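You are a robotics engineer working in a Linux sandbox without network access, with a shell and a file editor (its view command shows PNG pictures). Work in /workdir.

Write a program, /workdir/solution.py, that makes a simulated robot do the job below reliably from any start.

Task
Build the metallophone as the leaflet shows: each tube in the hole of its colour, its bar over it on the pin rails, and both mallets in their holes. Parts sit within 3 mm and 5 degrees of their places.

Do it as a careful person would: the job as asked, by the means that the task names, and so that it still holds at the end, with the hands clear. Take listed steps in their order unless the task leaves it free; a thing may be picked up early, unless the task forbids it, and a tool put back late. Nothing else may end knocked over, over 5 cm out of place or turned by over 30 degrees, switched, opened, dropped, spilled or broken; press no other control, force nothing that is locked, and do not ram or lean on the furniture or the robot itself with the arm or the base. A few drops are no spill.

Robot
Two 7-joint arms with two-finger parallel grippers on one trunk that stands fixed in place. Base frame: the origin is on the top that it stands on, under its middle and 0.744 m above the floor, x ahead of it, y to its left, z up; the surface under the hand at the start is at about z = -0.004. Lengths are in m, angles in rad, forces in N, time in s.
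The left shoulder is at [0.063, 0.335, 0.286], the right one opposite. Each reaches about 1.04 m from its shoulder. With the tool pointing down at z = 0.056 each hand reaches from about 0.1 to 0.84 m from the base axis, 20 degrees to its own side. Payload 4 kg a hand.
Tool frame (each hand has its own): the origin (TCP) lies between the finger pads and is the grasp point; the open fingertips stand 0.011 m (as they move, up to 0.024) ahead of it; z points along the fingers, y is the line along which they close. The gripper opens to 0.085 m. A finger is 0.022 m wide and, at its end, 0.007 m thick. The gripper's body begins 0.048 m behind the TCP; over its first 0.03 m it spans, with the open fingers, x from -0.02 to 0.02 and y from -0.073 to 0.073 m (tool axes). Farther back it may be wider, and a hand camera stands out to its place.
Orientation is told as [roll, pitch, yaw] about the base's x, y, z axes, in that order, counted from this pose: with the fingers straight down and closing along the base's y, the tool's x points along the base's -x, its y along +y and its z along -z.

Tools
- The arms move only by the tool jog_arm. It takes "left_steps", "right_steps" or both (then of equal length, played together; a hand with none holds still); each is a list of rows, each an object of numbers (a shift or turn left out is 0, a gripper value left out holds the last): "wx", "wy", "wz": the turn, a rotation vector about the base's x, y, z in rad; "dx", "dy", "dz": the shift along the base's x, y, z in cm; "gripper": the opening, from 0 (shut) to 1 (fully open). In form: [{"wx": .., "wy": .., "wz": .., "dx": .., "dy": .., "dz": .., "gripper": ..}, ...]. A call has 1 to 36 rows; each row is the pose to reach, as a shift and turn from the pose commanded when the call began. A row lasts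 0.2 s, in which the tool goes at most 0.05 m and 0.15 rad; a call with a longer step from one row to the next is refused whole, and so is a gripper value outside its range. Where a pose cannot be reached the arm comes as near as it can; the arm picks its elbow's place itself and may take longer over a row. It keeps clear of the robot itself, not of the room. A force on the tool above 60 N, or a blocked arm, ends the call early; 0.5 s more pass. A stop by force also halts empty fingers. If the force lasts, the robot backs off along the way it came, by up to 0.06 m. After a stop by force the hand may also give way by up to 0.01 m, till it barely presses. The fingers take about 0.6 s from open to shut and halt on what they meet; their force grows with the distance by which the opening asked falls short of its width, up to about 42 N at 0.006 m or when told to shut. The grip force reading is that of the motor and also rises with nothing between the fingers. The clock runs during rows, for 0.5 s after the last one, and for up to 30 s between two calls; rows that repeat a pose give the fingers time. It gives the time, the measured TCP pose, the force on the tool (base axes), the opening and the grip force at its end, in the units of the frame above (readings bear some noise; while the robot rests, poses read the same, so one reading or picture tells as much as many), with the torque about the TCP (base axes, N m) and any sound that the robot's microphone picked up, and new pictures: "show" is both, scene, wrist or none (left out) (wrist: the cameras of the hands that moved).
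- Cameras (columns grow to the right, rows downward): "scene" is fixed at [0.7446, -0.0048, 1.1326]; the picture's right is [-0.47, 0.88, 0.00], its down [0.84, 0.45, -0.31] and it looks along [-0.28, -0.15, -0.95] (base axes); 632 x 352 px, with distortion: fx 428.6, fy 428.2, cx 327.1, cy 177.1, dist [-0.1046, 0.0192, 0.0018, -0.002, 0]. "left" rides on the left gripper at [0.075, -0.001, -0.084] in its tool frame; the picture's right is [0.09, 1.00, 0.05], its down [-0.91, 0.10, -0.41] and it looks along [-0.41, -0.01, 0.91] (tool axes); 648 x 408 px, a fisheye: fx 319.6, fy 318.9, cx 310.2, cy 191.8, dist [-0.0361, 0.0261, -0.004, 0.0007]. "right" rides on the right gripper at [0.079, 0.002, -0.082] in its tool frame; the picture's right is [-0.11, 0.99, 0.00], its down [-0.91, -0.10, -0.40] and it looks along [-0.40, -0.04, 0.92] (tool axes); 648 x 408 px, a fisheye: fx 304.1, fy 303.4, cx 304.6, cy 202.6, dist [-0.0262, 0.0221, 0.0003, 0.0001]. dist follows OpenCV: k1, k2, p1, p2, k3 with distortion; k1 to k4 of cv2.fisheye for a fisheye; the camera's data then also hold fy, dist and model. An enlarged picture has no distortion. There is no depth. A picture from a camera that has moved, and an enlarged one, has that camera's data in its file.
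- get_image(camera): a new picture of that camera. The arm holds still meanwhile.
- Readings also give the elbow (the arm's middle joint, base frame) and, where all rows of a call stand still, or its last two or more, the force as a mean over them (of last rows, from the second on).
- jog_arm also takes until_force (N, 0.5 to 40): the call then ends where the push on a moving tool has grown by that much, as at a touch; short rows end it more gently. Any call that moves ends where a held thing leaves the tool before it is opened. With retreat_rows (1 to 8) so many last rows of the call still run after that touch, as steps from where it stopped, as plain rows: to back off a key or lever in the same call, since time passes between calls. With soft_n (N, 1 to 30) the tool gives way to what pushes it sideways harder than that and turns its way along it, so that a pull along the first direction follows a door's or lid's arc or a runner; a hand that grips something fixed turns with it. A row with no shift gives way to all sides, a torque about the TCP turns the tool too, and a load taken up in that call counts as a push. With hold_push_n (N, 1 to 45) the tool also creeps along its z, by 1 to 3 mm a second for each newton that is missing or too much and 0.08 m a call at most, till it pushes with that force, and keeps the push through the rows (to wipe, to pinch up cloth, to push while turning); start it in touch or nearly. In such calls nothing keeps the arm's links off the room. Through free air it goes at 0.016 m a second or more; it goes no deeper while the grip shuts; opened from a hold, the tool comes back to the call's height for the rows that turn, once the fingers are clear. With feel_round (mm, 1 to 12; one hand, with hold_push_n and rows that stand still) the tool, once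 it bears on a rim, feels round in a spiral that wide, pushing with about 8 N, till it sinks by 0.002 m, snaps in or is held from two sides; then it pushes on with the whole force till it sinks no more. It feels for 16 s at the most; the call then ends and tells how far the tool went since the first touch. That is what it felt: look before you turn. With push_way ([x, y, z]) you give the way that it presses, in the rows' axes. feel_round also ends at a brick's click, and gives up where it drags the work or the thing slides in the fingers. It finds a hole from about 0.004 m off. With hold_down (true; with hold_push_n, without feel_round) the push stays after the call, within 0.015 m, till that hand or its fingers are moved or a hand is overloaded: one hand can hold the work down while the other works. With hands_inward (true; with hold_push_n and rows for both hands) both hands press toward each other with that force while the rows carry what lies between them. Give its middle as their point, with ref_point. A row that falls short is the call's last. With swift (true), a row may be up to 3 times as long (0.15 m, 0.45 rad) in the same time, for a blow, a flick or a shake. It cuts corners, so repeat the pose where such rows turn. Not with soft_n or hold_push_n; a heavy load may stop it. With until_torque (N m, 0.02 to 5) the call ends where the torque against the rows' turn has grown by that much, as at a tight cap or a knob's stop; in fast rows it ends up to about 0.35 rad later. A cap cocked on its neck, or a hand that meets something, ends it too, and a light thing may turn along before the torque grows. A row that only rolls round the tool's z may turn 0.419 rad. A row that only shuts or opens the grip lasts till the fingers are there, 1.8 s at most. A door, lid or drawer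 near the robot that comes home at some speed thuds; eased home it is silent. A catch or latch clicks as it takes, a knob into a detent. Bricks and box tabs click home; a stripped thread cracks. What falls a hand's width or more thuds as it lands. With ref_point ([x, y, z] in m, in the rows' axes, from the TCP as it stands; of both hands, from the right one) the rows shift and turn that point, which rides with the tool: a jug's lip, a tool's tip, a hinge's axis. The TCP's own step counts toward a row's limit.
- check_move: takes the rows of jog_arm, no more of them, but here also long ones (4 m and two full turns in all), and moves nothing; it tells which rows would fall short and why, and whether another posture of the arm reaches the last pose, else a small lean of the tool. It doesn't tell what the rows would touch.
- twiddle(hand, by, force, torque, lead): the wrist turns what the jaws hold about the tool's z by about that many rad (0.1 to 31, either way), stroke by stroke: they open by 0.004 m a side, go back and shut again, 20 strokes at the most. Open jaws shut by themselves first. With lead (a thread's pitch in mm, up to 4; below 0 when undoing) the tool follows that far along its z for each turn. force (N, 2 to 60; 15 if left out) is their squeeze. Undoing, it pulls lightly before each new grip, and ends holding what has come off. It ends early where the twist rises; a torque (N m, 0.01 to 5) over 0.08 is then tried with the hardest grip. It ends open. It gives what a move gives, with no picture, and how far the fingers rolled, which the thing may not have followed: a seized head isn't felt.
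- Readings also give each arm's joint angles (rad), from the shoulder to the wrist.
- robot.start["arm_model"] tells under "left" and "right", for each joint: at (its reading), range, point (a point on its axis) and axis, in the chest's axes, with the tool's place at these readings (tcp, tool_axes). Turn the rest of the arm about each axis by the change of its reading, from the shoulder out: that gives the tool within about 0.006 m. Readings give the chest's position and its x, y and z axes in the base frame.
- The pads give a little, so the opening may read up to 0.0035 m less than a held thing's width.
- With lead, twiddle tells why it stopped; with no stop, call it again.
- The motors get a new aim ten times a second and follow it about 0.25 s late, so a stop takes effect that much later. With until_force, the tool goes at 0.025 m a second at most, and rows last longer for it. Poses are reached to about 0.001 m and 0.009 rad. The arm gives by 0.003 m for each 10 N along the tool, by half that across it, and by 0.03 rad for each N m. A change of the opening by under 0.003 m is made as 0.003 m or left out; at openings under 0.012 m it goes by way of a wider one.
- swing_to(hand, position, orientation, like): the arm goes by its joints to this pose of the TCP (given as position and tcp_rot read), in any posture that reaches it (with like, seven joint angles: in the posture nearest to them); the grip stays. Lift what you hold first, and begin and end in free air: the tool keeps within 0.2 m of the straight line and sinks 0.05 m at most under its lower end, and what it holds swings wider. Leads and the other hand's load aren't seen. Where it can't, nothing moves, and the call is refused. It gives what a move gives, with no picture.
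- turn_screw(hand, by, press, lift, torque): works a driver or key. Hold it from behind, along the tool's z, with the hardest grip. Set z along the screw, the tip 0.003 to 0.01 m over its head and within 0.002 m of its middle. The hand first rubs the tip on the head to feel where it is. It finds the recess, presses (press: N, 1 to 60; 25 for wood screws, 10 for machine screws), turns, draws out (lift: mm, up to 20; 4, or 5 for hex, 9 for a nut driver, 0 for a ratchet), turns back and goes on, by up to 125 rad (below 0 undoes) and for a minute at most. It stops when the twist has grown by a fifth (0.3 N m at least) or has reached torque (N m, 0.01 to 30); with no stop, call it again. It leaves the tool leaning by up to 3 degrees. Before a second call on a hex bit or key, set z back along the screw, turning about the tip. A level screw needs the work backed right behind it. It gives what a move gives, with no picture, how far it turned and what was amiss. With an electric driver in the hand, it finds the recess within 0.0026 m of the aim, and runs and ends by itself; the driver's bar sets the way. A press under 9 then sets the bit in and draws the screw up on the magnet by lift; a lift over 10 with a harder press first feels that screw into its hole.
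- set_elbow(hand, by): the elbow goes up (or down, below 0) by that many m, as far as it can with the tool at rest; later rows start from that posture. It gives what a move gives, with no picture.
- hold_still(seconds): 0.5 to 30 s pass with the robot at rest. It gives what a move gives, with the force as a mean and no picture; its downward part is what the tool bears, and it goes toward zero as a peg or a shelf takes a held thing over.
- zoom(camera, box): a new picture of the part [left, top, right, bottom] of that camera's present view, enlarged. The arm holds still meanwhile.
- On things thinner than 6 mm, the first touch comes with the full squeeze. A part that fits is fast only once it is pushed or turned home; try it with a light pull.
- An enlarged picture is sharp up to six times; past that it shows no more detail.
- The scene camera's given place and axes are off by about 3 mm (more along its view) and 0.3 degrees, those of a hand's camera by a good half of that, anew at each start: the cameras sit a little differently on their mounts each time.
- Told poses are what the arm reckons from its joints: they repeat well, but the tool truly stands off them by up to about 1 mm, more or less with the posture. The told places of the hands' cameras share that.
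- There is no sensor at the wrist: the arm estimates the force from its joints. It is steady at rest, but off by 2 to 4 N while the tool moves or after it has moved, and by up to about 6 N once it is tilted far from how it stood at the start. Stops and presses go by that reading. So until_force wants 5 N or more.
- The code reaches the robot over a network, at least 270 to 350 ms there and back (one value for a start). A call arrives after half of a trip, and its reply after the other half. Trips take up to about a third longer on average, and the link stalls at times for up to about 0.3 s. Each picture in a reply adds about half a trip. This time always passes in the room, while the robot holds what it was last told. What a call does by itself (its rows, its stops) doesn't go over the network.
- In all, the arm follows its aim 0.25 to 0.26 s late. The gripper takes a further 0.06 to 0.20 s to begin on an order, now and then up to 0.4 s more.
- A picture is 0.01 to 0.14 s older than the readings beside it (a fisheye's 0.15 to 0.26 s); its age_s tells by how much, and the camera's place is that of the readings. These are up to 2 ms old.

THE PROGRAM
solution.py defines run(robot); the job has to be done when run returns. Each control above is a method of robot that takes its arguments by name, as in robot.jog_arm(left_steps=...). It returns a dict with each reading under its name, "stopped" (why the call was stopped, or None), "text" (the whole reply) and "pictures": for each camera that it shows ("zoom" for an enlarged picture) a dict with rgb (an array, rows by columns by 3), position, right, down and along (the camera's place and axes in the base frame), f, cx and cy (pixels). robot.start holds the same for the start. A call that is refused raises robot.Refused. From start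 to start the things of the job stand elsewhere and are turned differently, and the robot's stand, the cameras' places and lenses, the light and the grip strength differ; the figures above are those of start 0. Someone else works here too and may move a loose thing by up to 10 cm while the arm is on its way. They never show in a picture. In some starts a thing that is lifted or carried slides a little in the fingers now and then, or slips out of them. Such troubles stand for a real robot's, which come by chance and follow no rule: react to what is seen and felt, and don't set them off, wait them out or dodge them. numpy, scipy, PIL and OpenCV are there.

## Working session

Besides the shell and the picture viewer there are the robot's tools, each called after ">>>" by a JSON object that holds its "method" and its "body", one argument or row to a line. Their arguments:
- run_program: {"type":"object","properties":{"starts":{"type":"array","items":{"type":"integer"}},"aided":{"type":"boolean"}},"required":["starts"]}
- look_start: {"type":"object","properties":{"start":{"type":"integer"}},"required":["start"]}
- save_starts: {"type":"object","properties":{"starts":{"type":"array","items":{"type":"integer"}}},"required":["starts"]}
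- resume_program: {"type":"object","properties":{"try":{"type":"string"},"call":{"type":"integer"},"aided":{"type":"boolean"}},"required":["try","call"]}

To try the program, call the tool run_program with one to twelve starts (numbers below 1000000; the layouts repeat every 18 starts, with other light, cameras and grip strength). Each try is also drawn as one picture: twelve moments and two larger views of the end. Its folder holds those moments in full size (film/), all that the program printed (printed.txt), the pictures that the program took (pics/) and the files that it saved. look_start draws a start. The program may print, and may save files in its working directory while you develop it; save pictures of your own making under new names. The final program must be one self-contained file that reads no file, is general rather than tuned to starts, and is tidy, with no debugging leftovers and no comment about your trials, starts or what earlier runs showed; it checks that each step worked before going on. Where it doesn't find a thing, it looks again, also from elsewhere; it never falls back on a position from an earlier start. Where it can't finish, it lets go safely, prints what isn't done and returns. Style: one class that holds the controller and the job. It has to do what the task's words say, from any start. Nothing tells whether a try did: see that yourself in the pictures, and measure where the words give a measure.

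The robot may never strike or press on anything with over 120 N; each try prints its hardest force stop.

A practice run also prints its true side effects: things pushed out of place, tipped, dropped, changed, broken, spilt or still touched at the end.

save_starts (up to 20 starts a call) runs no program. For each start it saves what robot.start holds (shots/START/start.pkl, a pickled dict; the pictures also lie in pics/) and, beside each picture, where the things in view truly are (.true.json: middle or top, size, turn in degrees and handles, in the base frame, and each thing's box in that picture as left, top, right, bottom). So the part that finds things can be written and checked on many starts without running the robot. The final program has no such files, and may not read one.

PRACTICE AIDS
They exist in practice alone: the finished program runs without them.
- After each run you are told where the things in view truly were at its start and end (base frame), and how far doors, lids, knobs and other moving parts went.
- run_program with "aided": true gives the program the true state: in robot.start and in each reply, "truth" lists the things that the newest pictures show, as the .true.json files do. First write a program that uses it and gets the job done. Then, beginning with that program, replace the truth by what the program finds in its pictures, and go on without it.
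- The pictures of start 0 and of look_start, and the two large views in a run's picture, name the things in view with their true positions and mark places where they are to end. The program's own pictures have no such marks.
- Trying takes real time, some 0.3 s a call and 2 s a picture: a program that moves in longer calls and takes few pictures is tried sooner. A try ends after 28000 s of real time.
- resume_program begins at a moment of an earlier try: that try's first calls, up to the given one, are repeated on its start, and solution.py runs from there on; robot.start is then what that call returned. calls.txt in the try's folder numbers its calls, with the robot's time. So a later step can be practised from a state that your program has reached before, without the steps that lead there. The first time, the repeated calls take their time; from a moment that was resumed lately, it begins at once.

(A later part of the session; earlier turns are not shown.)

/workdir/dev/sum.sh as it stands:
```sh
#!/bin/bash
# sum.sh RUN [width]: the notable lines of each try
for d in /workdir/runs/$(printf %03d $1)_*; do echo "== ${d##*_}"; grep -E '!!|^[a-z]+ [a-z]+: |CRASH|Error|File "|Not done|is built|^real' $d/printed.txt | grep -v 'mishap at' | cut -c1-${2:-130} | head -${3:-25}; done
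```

>>> {"method": "run_program", "body": {
  "starts": [28,29,30,31,32,33,34,35]
}}

```text
start 28: the program ran to its end; ended at 1156 s after 673 calls; force stops 0; side effects: none; picture: runs/017_start28/film.png
truly, at the start (base frame, m): red resonator tube middle [0.14, -0.135, 0.039], turned 149.0 degrees; red tone bar middle [0.303, 0.262, 0.014], turned 57.0 degrees; orange resonator tube middle [0.448, -0.41, 0.035], turned 104.0 degrees; orange tone bar middle [0.76, -0.318, 0.014], turned 41.0 degrees; yellow resonator tube middle [0.595, -0.373, 0.031], turned 134.0 degrees; yellow tone bar middle [0.167, 0.136, 0.014], turned -124.0 degrees; green resonator tube middle [0.561, -0.422, 0.029], turned 143.0 degrees; green tone bar middle [0.72, -0.363, 0.014], turned 47.0 degrees; teal resonator tube middle [0.632, -0.266, 0.026], turned 163.0 degrees; teal tone bar middle [0.253, 0.219, 0.014], turned -139.0 degrees; blue resonator tube middle [0.078, 0.087, 0.023], turned 112.0 degrees; blue tone bar middle [0.807, -0.281, 0.014], turned 34.0 degrees; purple resonator tube middle [0.087, -0.03, 0.02], turned 146.0 degrees; purple tone bar middle [0.212, 0.18, 0.014], turned 48.0 degrees; pink resonator tube middle [0.197, 0.027, 0.019], turned 116.0 degrees; pink tone bar middle [0.856, -0.238, 0.014], turned -152.0 degrees
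truly, at the end (base frame, m): red resonator tube middle [0.528, -0.204, 0.067], turned -167.0 degrees; red tone bar middle [0.528, -0.204, 0.119], turned 137.0 degrees; orange resonator tube middle [0.502, -0.18, 0.071], turned 165.0 degrees; orange tone bar middle [0.502, -0.179, 0.119], turned 137.0 degrees; yellow resonator tube middle [0.475, -0.155, 0.075], turned 165.0 degrees; yellow tone bar middle [0.476, -0.154, 0.119], turned 137.0 degrees; green tone bar middle [0.449, -0.129, 0.119], turned 136.0 degrees; teal resonator tube middle [0.422, -0.104, 0.08], turned 172.0 degrees; teal tone bar middle [0.423, -0.104, 0.119], turned 137.0 degrees; blue resonator tube middle [0.395, -0.08, 0.083], turned 55.0 degrees; blue tone bar middle [0.397, -0.079, 0.119], turned 137.0 degrees; purple resonator tube middle [0.37, -0.055, 0.086], turned 160.0 degrees; purple tone bar middle [0.37, -0.054, 0.119], turned 137.0 degrees; pink resonator tube middle [0.343, -0.03, 0.087], turned 90.0 degrees; pink tone bar middle [0.343, -0.029, 0.119], turned 137.0 degrees; pin rail middle [0.408, -0.146, 0.113], turned 134.0 degrees

start 29: the program ran to its end; ended at 4362 s after 2253 calls; force stops 0; side effects: none; picture: runs/017_start29/film.png
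truly, at the start (base frame, m): red resonator tube middle [0.403, -0.381, 0.038], turned 93.0 degrees; red tone bar middle [0.531, -0.258, 0.009], turned 0.0 degrees; orange resonator tube middle [0.407, -0.332, 0.033], turned 90.0 degrees; orange tone bar middle [0.547, 0.394, 0.009], turned -167.0 degrees; yellow resonator tube middle [0.169, 0.289, 0.029], turned 94.0 degrees; yellow tone bar middle [0.362, 0.4, 0.009], turned -179.0 degrees; green resonator tube middle [0.194, 0.475, 0.027], turned 130.0 degrees; green tone bar middle [0.417, 0.396, 0.009], turned -178.0 degrees; teal resonator tube middle [0.257, 0.277, 0.024], turned 104.0 degrees; teal tone bar middle [0.586, -0.251, 0.009], turned 180.0 degrees; blue resonator tube middle [0.377, -0.213, 0.02], turned 114.0 degrees; blue tone bar middle [0.649, -0.236, 0.009], turned -164.0 degrees; purple resonator tube middle [0.246, 0.365, 0.017], turned 96.0 degrees; purple tone bar middle [0.481, 0.4, 0.009], turned 177.0 degrees; pink resonator tube middle [0.362, -0.259, 0.016], turned 78.0 degrees; pink tone bar middle [0.467, -0.274, 0.009], turned -2.0 degrees
truly, at the end (base frame, m): red resonator tube middle [0.431, -0.09, 0.068], turned 123.0 degrees; red tone bar middle [0.531, -0.258, 0.009], turned 0.0 degrees; orange tone bar middle [0.424, -0.051, 0.126], turned -79.0 degrees; yellow resonator tube middle [0.416, -0.012, 0.077], turned 15.0 degrees; yellow tone bar middle [0.418, -0.015, 0.126], turned 105.0 degrees; green resonator tube middle [0.41, 0.027, 0.079], turned 68.0 degrees; green tone bar middle [0.41, 0.027, 0.127], turned 101.0 degrees; teal resonator tube middle [0.403, 0.066, 0.083], turned 74.0 degrees; teal tone bar middle [0.403, 0.066, 0.128], turned 100.0 degrees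; blue resonator tube middle [0.395, 0.105, 0.086], turned 142.0 degrees; blue tone bar middle [0.395, 0.106, 0.129], turned 99.0 degrees; purple resonator tube middle [0.389, 0.144, 0.089], turned 68.0 degrees; purple tone bar middle [0.481, 0.401, 0.009], turned 177.0 degrees; pink resonator tube middle [0.382, 0.184, 0.09], turned 104.0 degrees; pink tone bar middle [0.381, 0.184, 0.131], turned 100.0 degrees; pin rail middle [0.449, 0.055, 0.119], turned 103.0 degrees

start 30: the program ran to its end; ended at 1101 s after 749 calls; force stops 0; side effects: none; picture: runs/017_start30/film.png
truly, at the start (base frame, m): red resonator tube middle [0.096, 0.008, 0.034], turned 151.0 degrees; red tone bar middle [0.211, 0.054, 0.009], turned -126.0 degrees; orange resonator tube middle [0.174, -0.117, 0.03], turned 124.0 degrees; orange tone bar middle [0.719, -0.329, 0.009], turned 60.0 degrees; yellow resonator tube middle [0.113, -0.123, 0.026], turned 162.0 degrees; yellow tone bar middle [0.294, 0.199, 0.009], turned -131.0 degrees; green resonator tube middle [0.224, -0.173, 0.024], turned 142.0 degrees; green tone bar middle [0.747, -0.283, 0.009], turned 67.0 degrees; teal resonator tube middle [0.467, -0.367, 0.021], turned 128.0 degrees; teal tone bar middle [0.776, -0.238, 0.009], turned 63.0 degrees; blue resonator tube middle [0.496, -0.435, 0.018], turned 150.0 degrees; blue tone bar middle [0.687, -0.384, 0.009], turned -112.0 degrees; purple resonator tube middle [0.593, -0.37, 0.015], turned 89.0 degrees; purple tone bar middle [0.238, 0.102, 0.009], turned 52.0 degrees; pink resonator tube middle [0.58, -0.475, 0.014], turned 107.0 degrees; pink tone bar middle [0.265, 0.154, 0.009], turned 50.0 degrees
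truly, at the end (base frame, m): red resonator tube middle [0.572, -0.241, 0.061], turned 62.0 degrees; red tone bar middle [0.573, -0.24, 0.112], turned 142.0 degrees; orange resonator tube middle [0.544, -0.218, 0.065], turned 61.0 degrees; orange tone bar middle [0.544, -0.218, 0.112], turned 142.0 degrees; yellow resonator tube middle [0.516, -0.197, 0.069], turned -108.0 degrees; yellow tone bar middle [0.516, -0.197, 0.112], turned 142.0 degrees; green resonator tube middle [0.488, -0.175, 0.071], turned 161.0 degrees; green tone bar middle [0.488, -0.174, 0.112], turned 142.0 degrees; teal resonator tube middle [0.46, -0.153, 0.074], turned 158.0 degrees; teal tone bar middle [0.46, -0.153, 0.112], turned 142.0 degrees; blue resonator tube middle [0.431, -0.13, 0.077], turned -165.0 degrees; blue tone bar middle [0.432, -0.131, 0.112], turned 142.0 degrees; purple resonator tube middle [0.403, -0.108, 0.08], turned 135.0 degrees; purple tone bar middle [0.404, -0.108, 0.112], turned 142.0 degrees; pink resonator tube middle [0.376, -0.087, 0.081], turned 165.0 degrees; pink tone bar middle [0.376, -0.086, 0.112], turned 142.0 degrees

start 31: the program ran to its end; ended at 900 s after 576 calls; force stops 0; side effects: none; picture: runs/017_start31/film.png
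truly, at the start (base frame, m): red resonator tube middle [0.649, -0.363, 0.036], turned 130.0 degrees; red tone bar middle [0.705, -0.473, 0.011], turned -145.0 degrees; orange resonator tube middle [0.24, 0.026, 0.031], turned 157.0 degrees; orange tone bar middle [0.266, 0.088, 0.011], turned 28.0 degrees; yellow resonator tube middle [0.523, -0.419, 0.028], turned 123.0 degrees; yellow tone bar middle [0.805, -0.41, 0.011], turned 28.0 degrees; green resonator tube middle [0.188, 0.185, 0.026], turned 103.0 degrees; green tone bar middle [0.393, 0.195, 0.011], turned -140.0 degrees; teal resonator tube middle [0.572, -0.512, 0.023], turned 175.0 degrees; teal tone bar middle [0.356, 0.159, 0.011], turned -136.0 degrees; blue resonator tube middle [0.158, 0.017, 0.02], turned 118.0 degrees; blue tone bar middle [0.757, -0.441, 0.011], turned -150.0 degrees; purple resonator tube middle [0.276, -0.049, 0.017], turned 123.0 degrees; purple tone bar middle [0.31, 0.123, 0.011], turned -137.0 degrees; pink resonator tube middle [0.587, -0.589, 0.016], turned 129.0 degrees; pink tone bar middle [0.658, -0.506, 0.011], turned 24.0 degrees
truly, at the end (base frame, m): red resonator tube middle [0.512, -0.313, 0.062], turned 129.0 degrees; red tone bar middle [0.512, -0.314, 0.112], turned 125.0 degrees; orange resonator tube middle [0.492, -0.284, 0.066], turned 83.0 degrees; orange tone bar middle [0.493, -0.285, 0.112], turned 125.0 degrees; yellow resonator tube middle [0.473, -0.256, 0.07], turned 140.0 degrees; yellow tone bar middle [0.472, -0.255, 0.112], turned 124.0 degrees; green resonator tube middle [0.453, -0.227, 0.072], turned 29.0 degrees; green tone bar middle [0.453, -0.227, 0.112], turned 125.0 degrees; teal tone bar middle [0.433, -0.198, 0.112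], turned 125.0 degrees; blue resonator tube middle [0.413, -0.169, 0.078], turned 60.0 degrees; blue tone bar middle [0.413, -0.169, 0.112], turned 125.0 degrees; purple resonator tube middle [0.393, -0.141, 0.081], turned 135.0 degrees; purple tone bar middle [0.393, -0.141, 0.112], turned 124.0 degrees; pink resonator tube middle [0.373, -0.111, 0.082], turned -167.0 degrees; pink tone bar middle [0.373, -0.112, 0.112], turned 124.0 degrees; pin rail middle [0.475, -0.19, 0.107], turned 128.0 degrees

start 32: the program ran to its end; ended at 905 s after 546 calls; force stops 0; side effects: none; picture: runs/017_start32/film.png
truly, at the start (base frame, m): red resonator tube middle [0.592, -0.381, 0.035], turned 130.0 degrees; red tone bar middle [0.728, -0.227, 0.009], turned 40.0 degrees; orange resonator tube middle [0.151, -0.057, 0.03], turned 134.0 degrees; orange tone bar middle [0.76, -0.189, 0.009], turned 36.0 degrees; yellow resonator tube middle [0.551, -0.36, 0.026], turned 116.0 degrees; yellow tone bar middle [0.256, 0.258, 0.009], turned 48.0 degrees; green resonator tube middle [0.185, -0.126, 0.024], turned 145.0 degrees; green tone bar middle [0.155, 0.135, 0.009], turned 55.0 degrees; teal resonator tube middle [0.093, 0.053, 0.021], turned 126.0 degrees; teal tone bar middle [0.805, -0.152, 0.009], turned -142.0 degrees; blue resonator tube middle [0.806, -0.358, 0.018], turned 96.0 degrees; blue tone bar middle [0.194, 0.181, 0.009], turned 52.0 degrees; purple resonator tube middle [0.682, -0.387, 0.015], turned 170.0 degrees; purple tone bar middle [0.226, 0.223, 0.009], turned 53.0 degrees; pink resonator tube middle [0.021, 0.081, 0.014], turned 123.0 degrees; pink tone bar middle [0.686, -0.269, 0.009], turned 31.0 degrees
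truly, at the end (base frame, m): red resonator tube middle [0.51, -0.243, 0.063], turned 129.0 degrees; red tone bar middle [0.509, -0.242, 0.116], turned 127.0 degrees; orange resonator tube middle [0.487, -0.213, 0.067], turned 59.0 degrees; orange tone bar middle [0.488, -0.213, 0.116], turned 127.0 degrees; yellow resonator tube middle [0.464, -0.183, 0.071], turned 129.0 degrees; yellow tone bar middle [0.464, -0.183, 0.116], turned 127.0 degrees; green resonator tube middle [0.442, -0.154, 0.073], turned 73.0 degrees; green tone bar middle [0.443, -0.154, 0.116], turned 128.0 degrees; teal resonator tube middle [0.419, -0.124, 0.076], turned 22.0 degrees; teal tone bar middle [0.42, -0.125, 0.116], turned 127.0 degrees; blue resonator tube middle [0.397, -0.095, 0.079], turned 90.0 degrees; blue tone bar middle [0.397, -0.095, 0.116], turned 127.0 degrees; purple resonator tube middle [0.375, -0.065, 0.082], turned -135.0 degrees; purple tone bar middle [0.374, -0.065, 0.116], turned 128.0 degrees; pink resonator tube middle [0.352, -0.036, 0.083], turned 48.0 degrees; pink tone bar middle [0.352, -0.036, 0.116], turned 127.0 degrees

start 33: the program ran to its end; ended at 1033 s after 647 calls; force stops 0; side effects: none; picture: runs/017_start33/film.png
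truly, at the start (base frame, m): red resonator tube middle [0.098, -0.131, 0.04], turned 140.0 degrees; red tone bar middle [0.753, -0.245, 0.014], turned 57.0 degrees; orange resonator tube middle [0.545, -0.356, 0.036], turned 108.0 degrees; orange tone bar middle [0.817, -0.163, 0.014], turned -121.0 degrees; yellow resonator tube middle [0.715, -0.354, 0.032], turned 132.0 degrees; yellow tone bar middle [0.17, 0.087, 0.014], turned 51.0 degrees; green resonator tube middle [0.143, 0.013, 0.03], turned 118.0 degrees; green tone bar middle [0.284, 0.207, 0.014], turned -136.0 degrees; teal resonator tube middle [0.206, -0.016, 0.027], turned 149.0 degrees; teal tone bar middle [0.792, -0.202, 0.014], turned 57.0 degrees; blue resonator tube middle [0.626, -0.385, 0.024], turned 163.0 degrees; blue tone bar middle [0.206, 0.129, 0.014], turned 43.0 degrees; purple resonator tube middle [0.221, -0.162, 0.02], turned 152.0 degrees; purple tone bar middle [0.249, 0.168, 0.014], turned -138.0 degrees; pink resonator tube middle [0.69, -0.493, 0.019], turned 116.0 degrees; pink tone bar middle [0.716, -0.289, 0.014], turned 68.0 degrees
truly, at the end (base frame, m): red resonator tube middle [0.568, -0.202, 0.069], turned -131.0 degrees; red tone bar middle [0.568, -0.201, 0.123], turned 144.0 degrees; orange resonator tube middle [0.537, -0.179, 0.074], turned 154.0 degrees; orange tone bar middle [0.537, -0.179, 0.123], turned 144.0 degrees; yellow resonator tube middle [0.507, -0.157, 0.078], turned 165.0 degrees; yellow tone bar middle [0.507, -0.156, 0.123], turned 144.0 degrees; green resonator tube middle [0.476, -0.134, 0.08], turned 76.0 degrees; green tone bar middle [0.476, -0.133, 0.123], turned 144.0 degrees; teal resonator tube middle [0.446, -0.112,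 0.083], turned 178.0 degrees; teal tone bar middle [0.446, -0.111, 0.123], turned 144.0 degrees; blue resonator tube middle [0.415, -0.089, 0.086], turned -165.0 degrees; blue tone bar middle [0.415, -0.089, 0.123], turned 144.0 degrees; purple resonator tube middle [0.384, -0.067, 0.089], turned -179.0 degrees; purple tone bar middle [0.385, -0.067, 0.123], turned 144.0 degrees; pink resonator tube middle [0.354, -0.044, 0.09], turned 166.0 degrees; pink tone bar middle [0.353, -0.044, 0.123], turned 143.0 degrees

start 34: the program ran to its end; ended at 924 s after 581 calls; force stops 0; side effects: none; picture: runs/017_start34/film.png
truly, at the start (base frame, m): red resonator tube middle [0.122, -0.021, 0.038], turned 115.0 degrees; red tone bar middle [0.407, 0.206, 0.013], turned -148.0 degrees; orange resonator tube middle [0.127, 0.101, 0.034], turned 131.0 degrees; orange tone bar middle [0.685, -0.422, 0.013], turned 10.0 degrees; yellow resonator tube middle [0.418, -0.391, 0.03], turned 117.0 degrees; yellow tone bar middle [0.304, 0.152, 0.013], turned -148.0 degrees; green resonator tube middle [0.168, -0.071, 0.028], turned 87.0 degrees; green tone bar middle [0.247, 0.123, 0.013], turned 28.0 degrees; teal resonator tube middle [0.443, -0.481, 0.025], turned 139.0 degrees; teal tone bar middle [0.626, -0.434, 0.013], turned -172.0 degrees; blue resonator tube middle [0.118, 0.154, 0.022], turned 110.0 degrees; blue tone bar middle [0.356, 0.183, 0.013], turned 34.0 degrees; purple resonator tube middle [0.611, -0.571, 0.019], turned 98.0 degrees; purple tone bar middle [0.745, -0.405, 0.013], turned -160.0 degrees; pink resonator tube middle [0.52, -0.485, 0.018], turned 129.0 degrees; pink tone bar middle [0.575, -0.446, 0.013],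 turned 16.0 degrees
truly, at the end (base frame, m): red resonator tube middle [0.485, -0.286, 0.065], turned 24.0 degrees; red tone bar middle [0.486, -0.286, 0.116], turned 122.0 degrees; orange resonator tube middle [0.466, -0.256, 0.069], turned 41.0 degrees; orange tone bar middle [0.467, -0.256, 0.116], turned 122.0 degrees; yellow resonator tube middle [0.448, -0.225, 0.073], turned 165.0 degrees; yellow tone bar middle [0.447, -0.226, 0.116], turned 122.0 degrees; green resonator tube middle [0.429, -0.196, 0.075], turned 13.0 degrees; green tone bar middle [0.429, -0.196, 0.116], turned 122.0 degrees; teal resonator tube middle [0.41, -0.165, 0.078], turned -179.0 degrees; teal tone bar middle [0.411, -0.165, 0.116], turned 121.0 degrees; blue resonator tube middle [0.391, -0.135, 0.081], turned 49.0 degrees; blue tone bar middle [0.392, -0.135, 0.116], turned 122.0 degrees; purple resonator tube middle [0.372, -0.104, 0.084], turned 173.0 degrees; purple tone bar middle [0.373, -0.104, 0.116], turned 122.0 degrees; pink resonator tube middle [0.354, -0.074, 0.085], turned -155.0 degrees; pink tone bar middle [0.354, -0.074, 0.116], turned 122.0 degrees

start 35: the program ran to its end; ended at 1094 s after 662 calls; force stops 0; side effects: none; picture: runs/017_start35/film.png
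truly, at the start (base frame, m): red resonator tube middle [0.796, -0.375, 0.033], turned 147.0 degrees; red tone bar middle [0.315, 0.228, 0.011], turned 65.0 degrees; orange resonator tube middle [0.7, -0.36, 0.029], turned 167.0 degrees; orange tone bar middle [0.772, -0.229, 0.011], turned 39.0 degrees; yellow resonator tube middle [0.191, 0.038, 0.025], turned 128.0 degrees; yellow tone bar middle [0.251, 0.078, 0.011], turned 56.0 degrees; green resonator tube middle [0.361, 0.05, 0.023], turned 150.0 degrees; green tone bar middle [0.269, 0.123, 0.011], turned -120.0 degrees; teal resonator tube middle [0.2, -0.099, 0.021], turned 138.0 degrees; teal tone bar middle [0.815, -0.202, 0.011], turned -135.0 degrees; blue resonator tube middle [0.66, -0.293, 0.018], turned 136.0 degrees; blue tone bar middle [0.861, -0.171, 0.011], turned -142.0 degrees; purple resonator tube middle [0.76, -0.423, 0.015], turned 161.0 degrees; purple tone bar middle [0.292, 0.177, 0.011], turned 61.0 degrees; pink resonator tube middle [0.13, -0.033, 0.014], turned 142.0 degrees; pink tone bar middle [0.722, -0.268, 0.011], turned -136.0 degrees
truly, at the end (base frame, m): red resonator tube middle [0.594, -0.206, 0.06], turned 161.0 degrees; red tone bar middle [0.595, -0.206, 0.11], turned 142.0 degrees; orange tone bar middle [0.568, -0.185, 0.11], turned 143.0 degrees; yellow resonator tube middle [0.538, -0.164, 0.068], turned 53.0 degrees; yellow tone bar middle [0.539, -0.165, 0.11], turned 143.0 degrees; green resonator tube middle [0.511, -0.143, 0.07], turned 121.0 degrees; green tone bar middle [0.512, -0.143, 0.11], turned 143.0 degrees; teal resonator tube middle [0.483, -0.122, 0.072], turned 91.0 degrees; teal tone bar middle [0.484, -0.121, 0.11], turned 143.0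 degrees; blue resonator tube middle [0.456, -0.101, 0.075], turned 167.0 degrees; blue tone bar middle [0.457, -0.101, 0.11], turned 143.0 degrees; purple resonator tube middle [0.428, -0.08, 0.078], turned -151.0 degrees; purple tone bar middle [0.428, -0.079, 0.11], turned 143.0 degrees; pink resonator tube middle [0.4, -0.058, 0.079], turned 156.0 degrees; pink tone bar middle [0.401, -0.058, 0.11], turned 142.0 degrees; pin rail middle [0.474, -0.163, 0.104], turned 139.0 degrees
```

```bash
cd /workdir; dev/sum.sh 17 110 40 | grep -vE 'rail: it has turned|follow'
```

```text
== start28
  !! stopped 352 stopped in row 1 (right hand): the held thing left the tool; the commanded pose is now the me
orange bar: it slipped out of the fingers
  !! stopped 466 stopped in row 1 (right hand): the held thing left the tool; the commanded pose is now the me
teal bar: it slipped out of the fingers
The metallophone is built.
real 1487 cpu 143 calls 674
== start29
   !! check right hand would fall short: row 22, 23, 24, 25, 26 (row 22: the arm would meet the other arm; sho
yellow tube: the arm could not get there
   !! check right hand would fall short: row 20, 21, 22 (row 20: the arm would meet the other arm; short by 0.
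green tube: the arm could not get there
second rail: it does not sit in its place
second rail: it is nowhere to be seen
second rail: it is nowhere to be seen
second rail: it is nowhere to be seen
second rail: it is nowhere to be seen
red bar: neither hand can take it
red bar: neither hand can take it
red bar: it is nowhere to be seen
red bar: it is nowhere to be seen
red bar: it is nowhere to be seen
orange bar: neither hand can take it
green bar: it does not sit in its place
green bar: the fingers did not close on it
green bar: it is nowhere to be seen
green bar: it is nowhere to be seen
green bar: it is nowhere to be seen
green bar: it is nowhere to be seen
teal bar: it does not sit in its place
teal bar: the fingers did not close on it
teal bar: it is nowhere to be seen
== start30
second mallet: it has turned in the fingers
second mallet: it has turned in the fingers
second mallet: it has turned in the fingers
second mallet: it has turned in the fingers
second mallet: it has turned in the fingers
second mallet: it has turned in the fingers
second mallet: it did not go in
second mallet: it has turned in the fingers
second mallet: it has turned in the fingers
second mallet: it has turned in the fingers
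second mallet: it has turned in the fingers
second mallet: it has turned in the fingers
second mallet: it has turned in the fingers
second mallet: it has turned in the fingers
second mallet: it has turned in the fingers
second mallet: it has turned in the fingers
second mallet: it has turned in the fingers
second mallet: it has turned in the fingers
second mallet: it has turned in the fingers
second mallet: it has turned in the fingers
second mallet: there is no place to set it down
second mallet: there is no place to set it down
second mallet: there is no place to set it down
  !! stopped 735 stopped in row 10 (right hand): the force on the tool changed by as much as was asked; the co
Not done: second mallet
real 1525 cpu 163 calls 750
== start31
The metallophone is built.
real 1248 cpu 119 calls 577
== start32
The metallophone is built.
real 1196 cpu 119 calls 547
== start33
first mallet: it did not go in
first mallet: it did not go in
The metallophone is built.
real 1475 cpu 120 calls 648
== start34
The metallophone is built.
real 1286 cpu 110 calls 582
== start35
blue bar: the frame is no longer where it was seen
blue bar: the frame is no longer where it was seen
blue bar: the frame is no longer where it was seen
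blue bar: the frame is no longer where it was seen
The metallophone is built.
real 1466 cpu 127 calls 663
```

```bash
cd /workdir && ls && wc -l src/*.py && cat dev/sum.sh && ls runs 2>/dev/null | tail -5; cat dev/u.py | head -80
```

```text
__pycache__
dev
pics
runs
shots
solution.py
src
start0
v
   57 src/a_head.py
  162 src/b_geometry.py
  156 src/c_shapes.py
  166 src/d_vision.py
  138 src/e_search.py
  273 src/f_arms.py
  233 src/g_survey.py
  110 src/h_plan.py
  298 src/i_work.py
    4 src/z_tail.py
 1597 total
#!/bin/bash
# sum.sh RUN [width]: the notable lines of each try
for d in /workdir/runs/$(printf %03d $1)_*; do echo "== ${d##*_}"; grep -E '!!|^[a-z]+ [a-z]+: |CRASH|Error|File "|Not done|is built|^real' $d/printed.txt | grep -v 'mishap at' | cut -c1-${2:-130} | head -${3:-25}; done
017_start31
017_start32
017_start33
017_start34
017_start35
import json,glob,pickle,numpy as np,cv2
def truth(i):
    T={}
    for c in ['scene','left','right']:
        for t in json.load(open(f'/workdir/shots/{i}/pics/000_{c}.true.json'))['things']: T[t['name']]=t
    return T
def start(i): return pickle.load(open(f'/workdir/shots/{i}/start.pkl','rb'))
def loadpic(path):
    p=json.load(open(path[:-4]+'.json')); p['rgb']=cv2.imread(path)[:,:,::-1].copy(); return p
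def ray(p,uv):
    uv=np.array(uv,float).reshape(-1,1,2)
    K=np.array([[p['f'],0,p['cx']],[0,p.get('fy',p['f']),p['cy']],[0,0,1]])
    m=p.get('model')
    if m=='fisheye': n=cv2.fisheye.undistortPoints(uv,K,np.array(p['dist'],float))
    else: n=cv2.undistortPoints(uv,K,np.array(p.get('dist',[0,0,0,0,0]),float))
    n=n.reshape(-1,2); R=np.array([p['right'],p['down'],p['along']],float)
    d=np.c_[n,np.ones(len(n))]@R
    return d/np.linalg.norm(d,axis=1)[:,None]
def onz(p,uv,z):
    d=ray(p,uv); o=np.array(p['position']); return o+d*((z-o[2])/d[:,2])[:,None]
def tri(obs):
    A=np.zeros((3,3));b=np.zeros(3)
    for p,uv in obs:
        d=ray(p,uv)[0];M=np.eye(3)-np.outer(d,d);A+=M;b+=M@np.array(p['position'])
    return np.linalg.solve(A,b)
def sheet(ims,path,cols=3,w=648,labels=None):
    out=[]
    for k,im in enumerate(ims):
        im=np.ascontiguousarray(im)
        if im.ndim==2: im=np.dstack([im]*3)
        im=cv2.resize(im,(w,int(round(im.shape[0]*w/im.shape[1]))),interpolation=cv2.INTER_AREA if w<im.shape[1] else cv2.INTER_CUBIC)
        if labels is not None: cv2.putText(im,str(labels[k]),(4,16),0,0.55,(255,255,255),1)
        out.append(im)
    rows=[]
    for i in range(0,len(out),cols):
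        r=out[i:i+cols];h=max(x.shape[0] for x in r)
        r=[np.pad(x,((0,h-x.shape[0]),(0,0),(0,0))) for x in r]+[np.zeros((h,w,3),np.uint8)]*(cols-len(r))
        rows.append(np.hstack(r))
    cv2.imwrite(path,np.vstack(rows)[:,:,::-1])
class Done(Exception): pass
class Replay:
    class Refused(Exception): pass
    def __init__(s,run):
        s.dir=run; s.log=pickle.load(open(run+'/log.pkl','rb')); s.at=0
        fs=sorted([f for f in glob.glob(run+'/pics/*.png') if '/000_' not in f],key=lambda f:int(f.split('/')[-1].split('_')[0]))
        s.files={}; k=0
        for i,e in enumerate(s.log):
            if i and isinstance(e[2],dict):
                for c in e[2]['pictures']: s.files[i,c]=fs[k]; k+=1
        for c in s.log[0][2]['pictures']: s.files[0,c]=f'{run}/pics/000_{c}.png'
        s.start=s.reply(0)
    def reply(s,i):
        r=dict(s.log[i][2]); r['pictures']={c:dict(p,rgb=cv2.imread(s.files[i,c])[:,:,::-1].copy()) for c,p in r['pictures'].items()}
        return r
    def __getattr__(s,name):
        def call(**kw):
            s.at+=1
            if s.at>=len(s.log): raise Done('end of log')
            if s.log[s.at][0]!=name: raise Done(f'diverged at {s.at}: {name} vs {s.log[s.at][0]}')
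            if isinstance(s.log[s.at][2],str): raise s.Refused(s.log[s.at][2])
            return s.reply(s.at)
        return call
SURVEYS={int(d.split('start')[-1]):d for d in glob.glob('/workdir/runs/00[56]_*')}
SURVEYS=dict(sorted(SURVEYS.items()))
def rundir(n,st=None): return glob.glob(f'/workdir/runs/{n:03d}_start{"*" if st is None else st}')[0]
np.set_printoptions(precision=4,suppress=True,linewidth=200)
def draw(view,things,scale=1,others=()):
    import sol
    im=np.clip(view.rgb*1.3*(0.5+0.5*view.mask[...,None]),0,255).astype(np.uint8)
    if scale!=1: im=cv2.resize(im,None,fx=scale,fy=scale,interpolation=cv2.INTER_CUBIC)
    for shape,pose in things:
        if pose is None: continue
        d=np.linalg.norm(pose[:3,3]-view.pose[:3,3])/view.focal[0]/scale
        p,_=sol.outline(view,shape,pose,others,d*3.5)
        for q in (sol.project(view,sol.carry(pose,p))+.5)*scale-.5:
            x,y=int(round(q[0])),int(round(q[1]))
            if 0<=x<im.shape[1] and 0<=y<im.shape[0]: im[y,x]=(0,255,255)
    return im
def old_survey(i):
    """builder + views from the first survey runs"""
```

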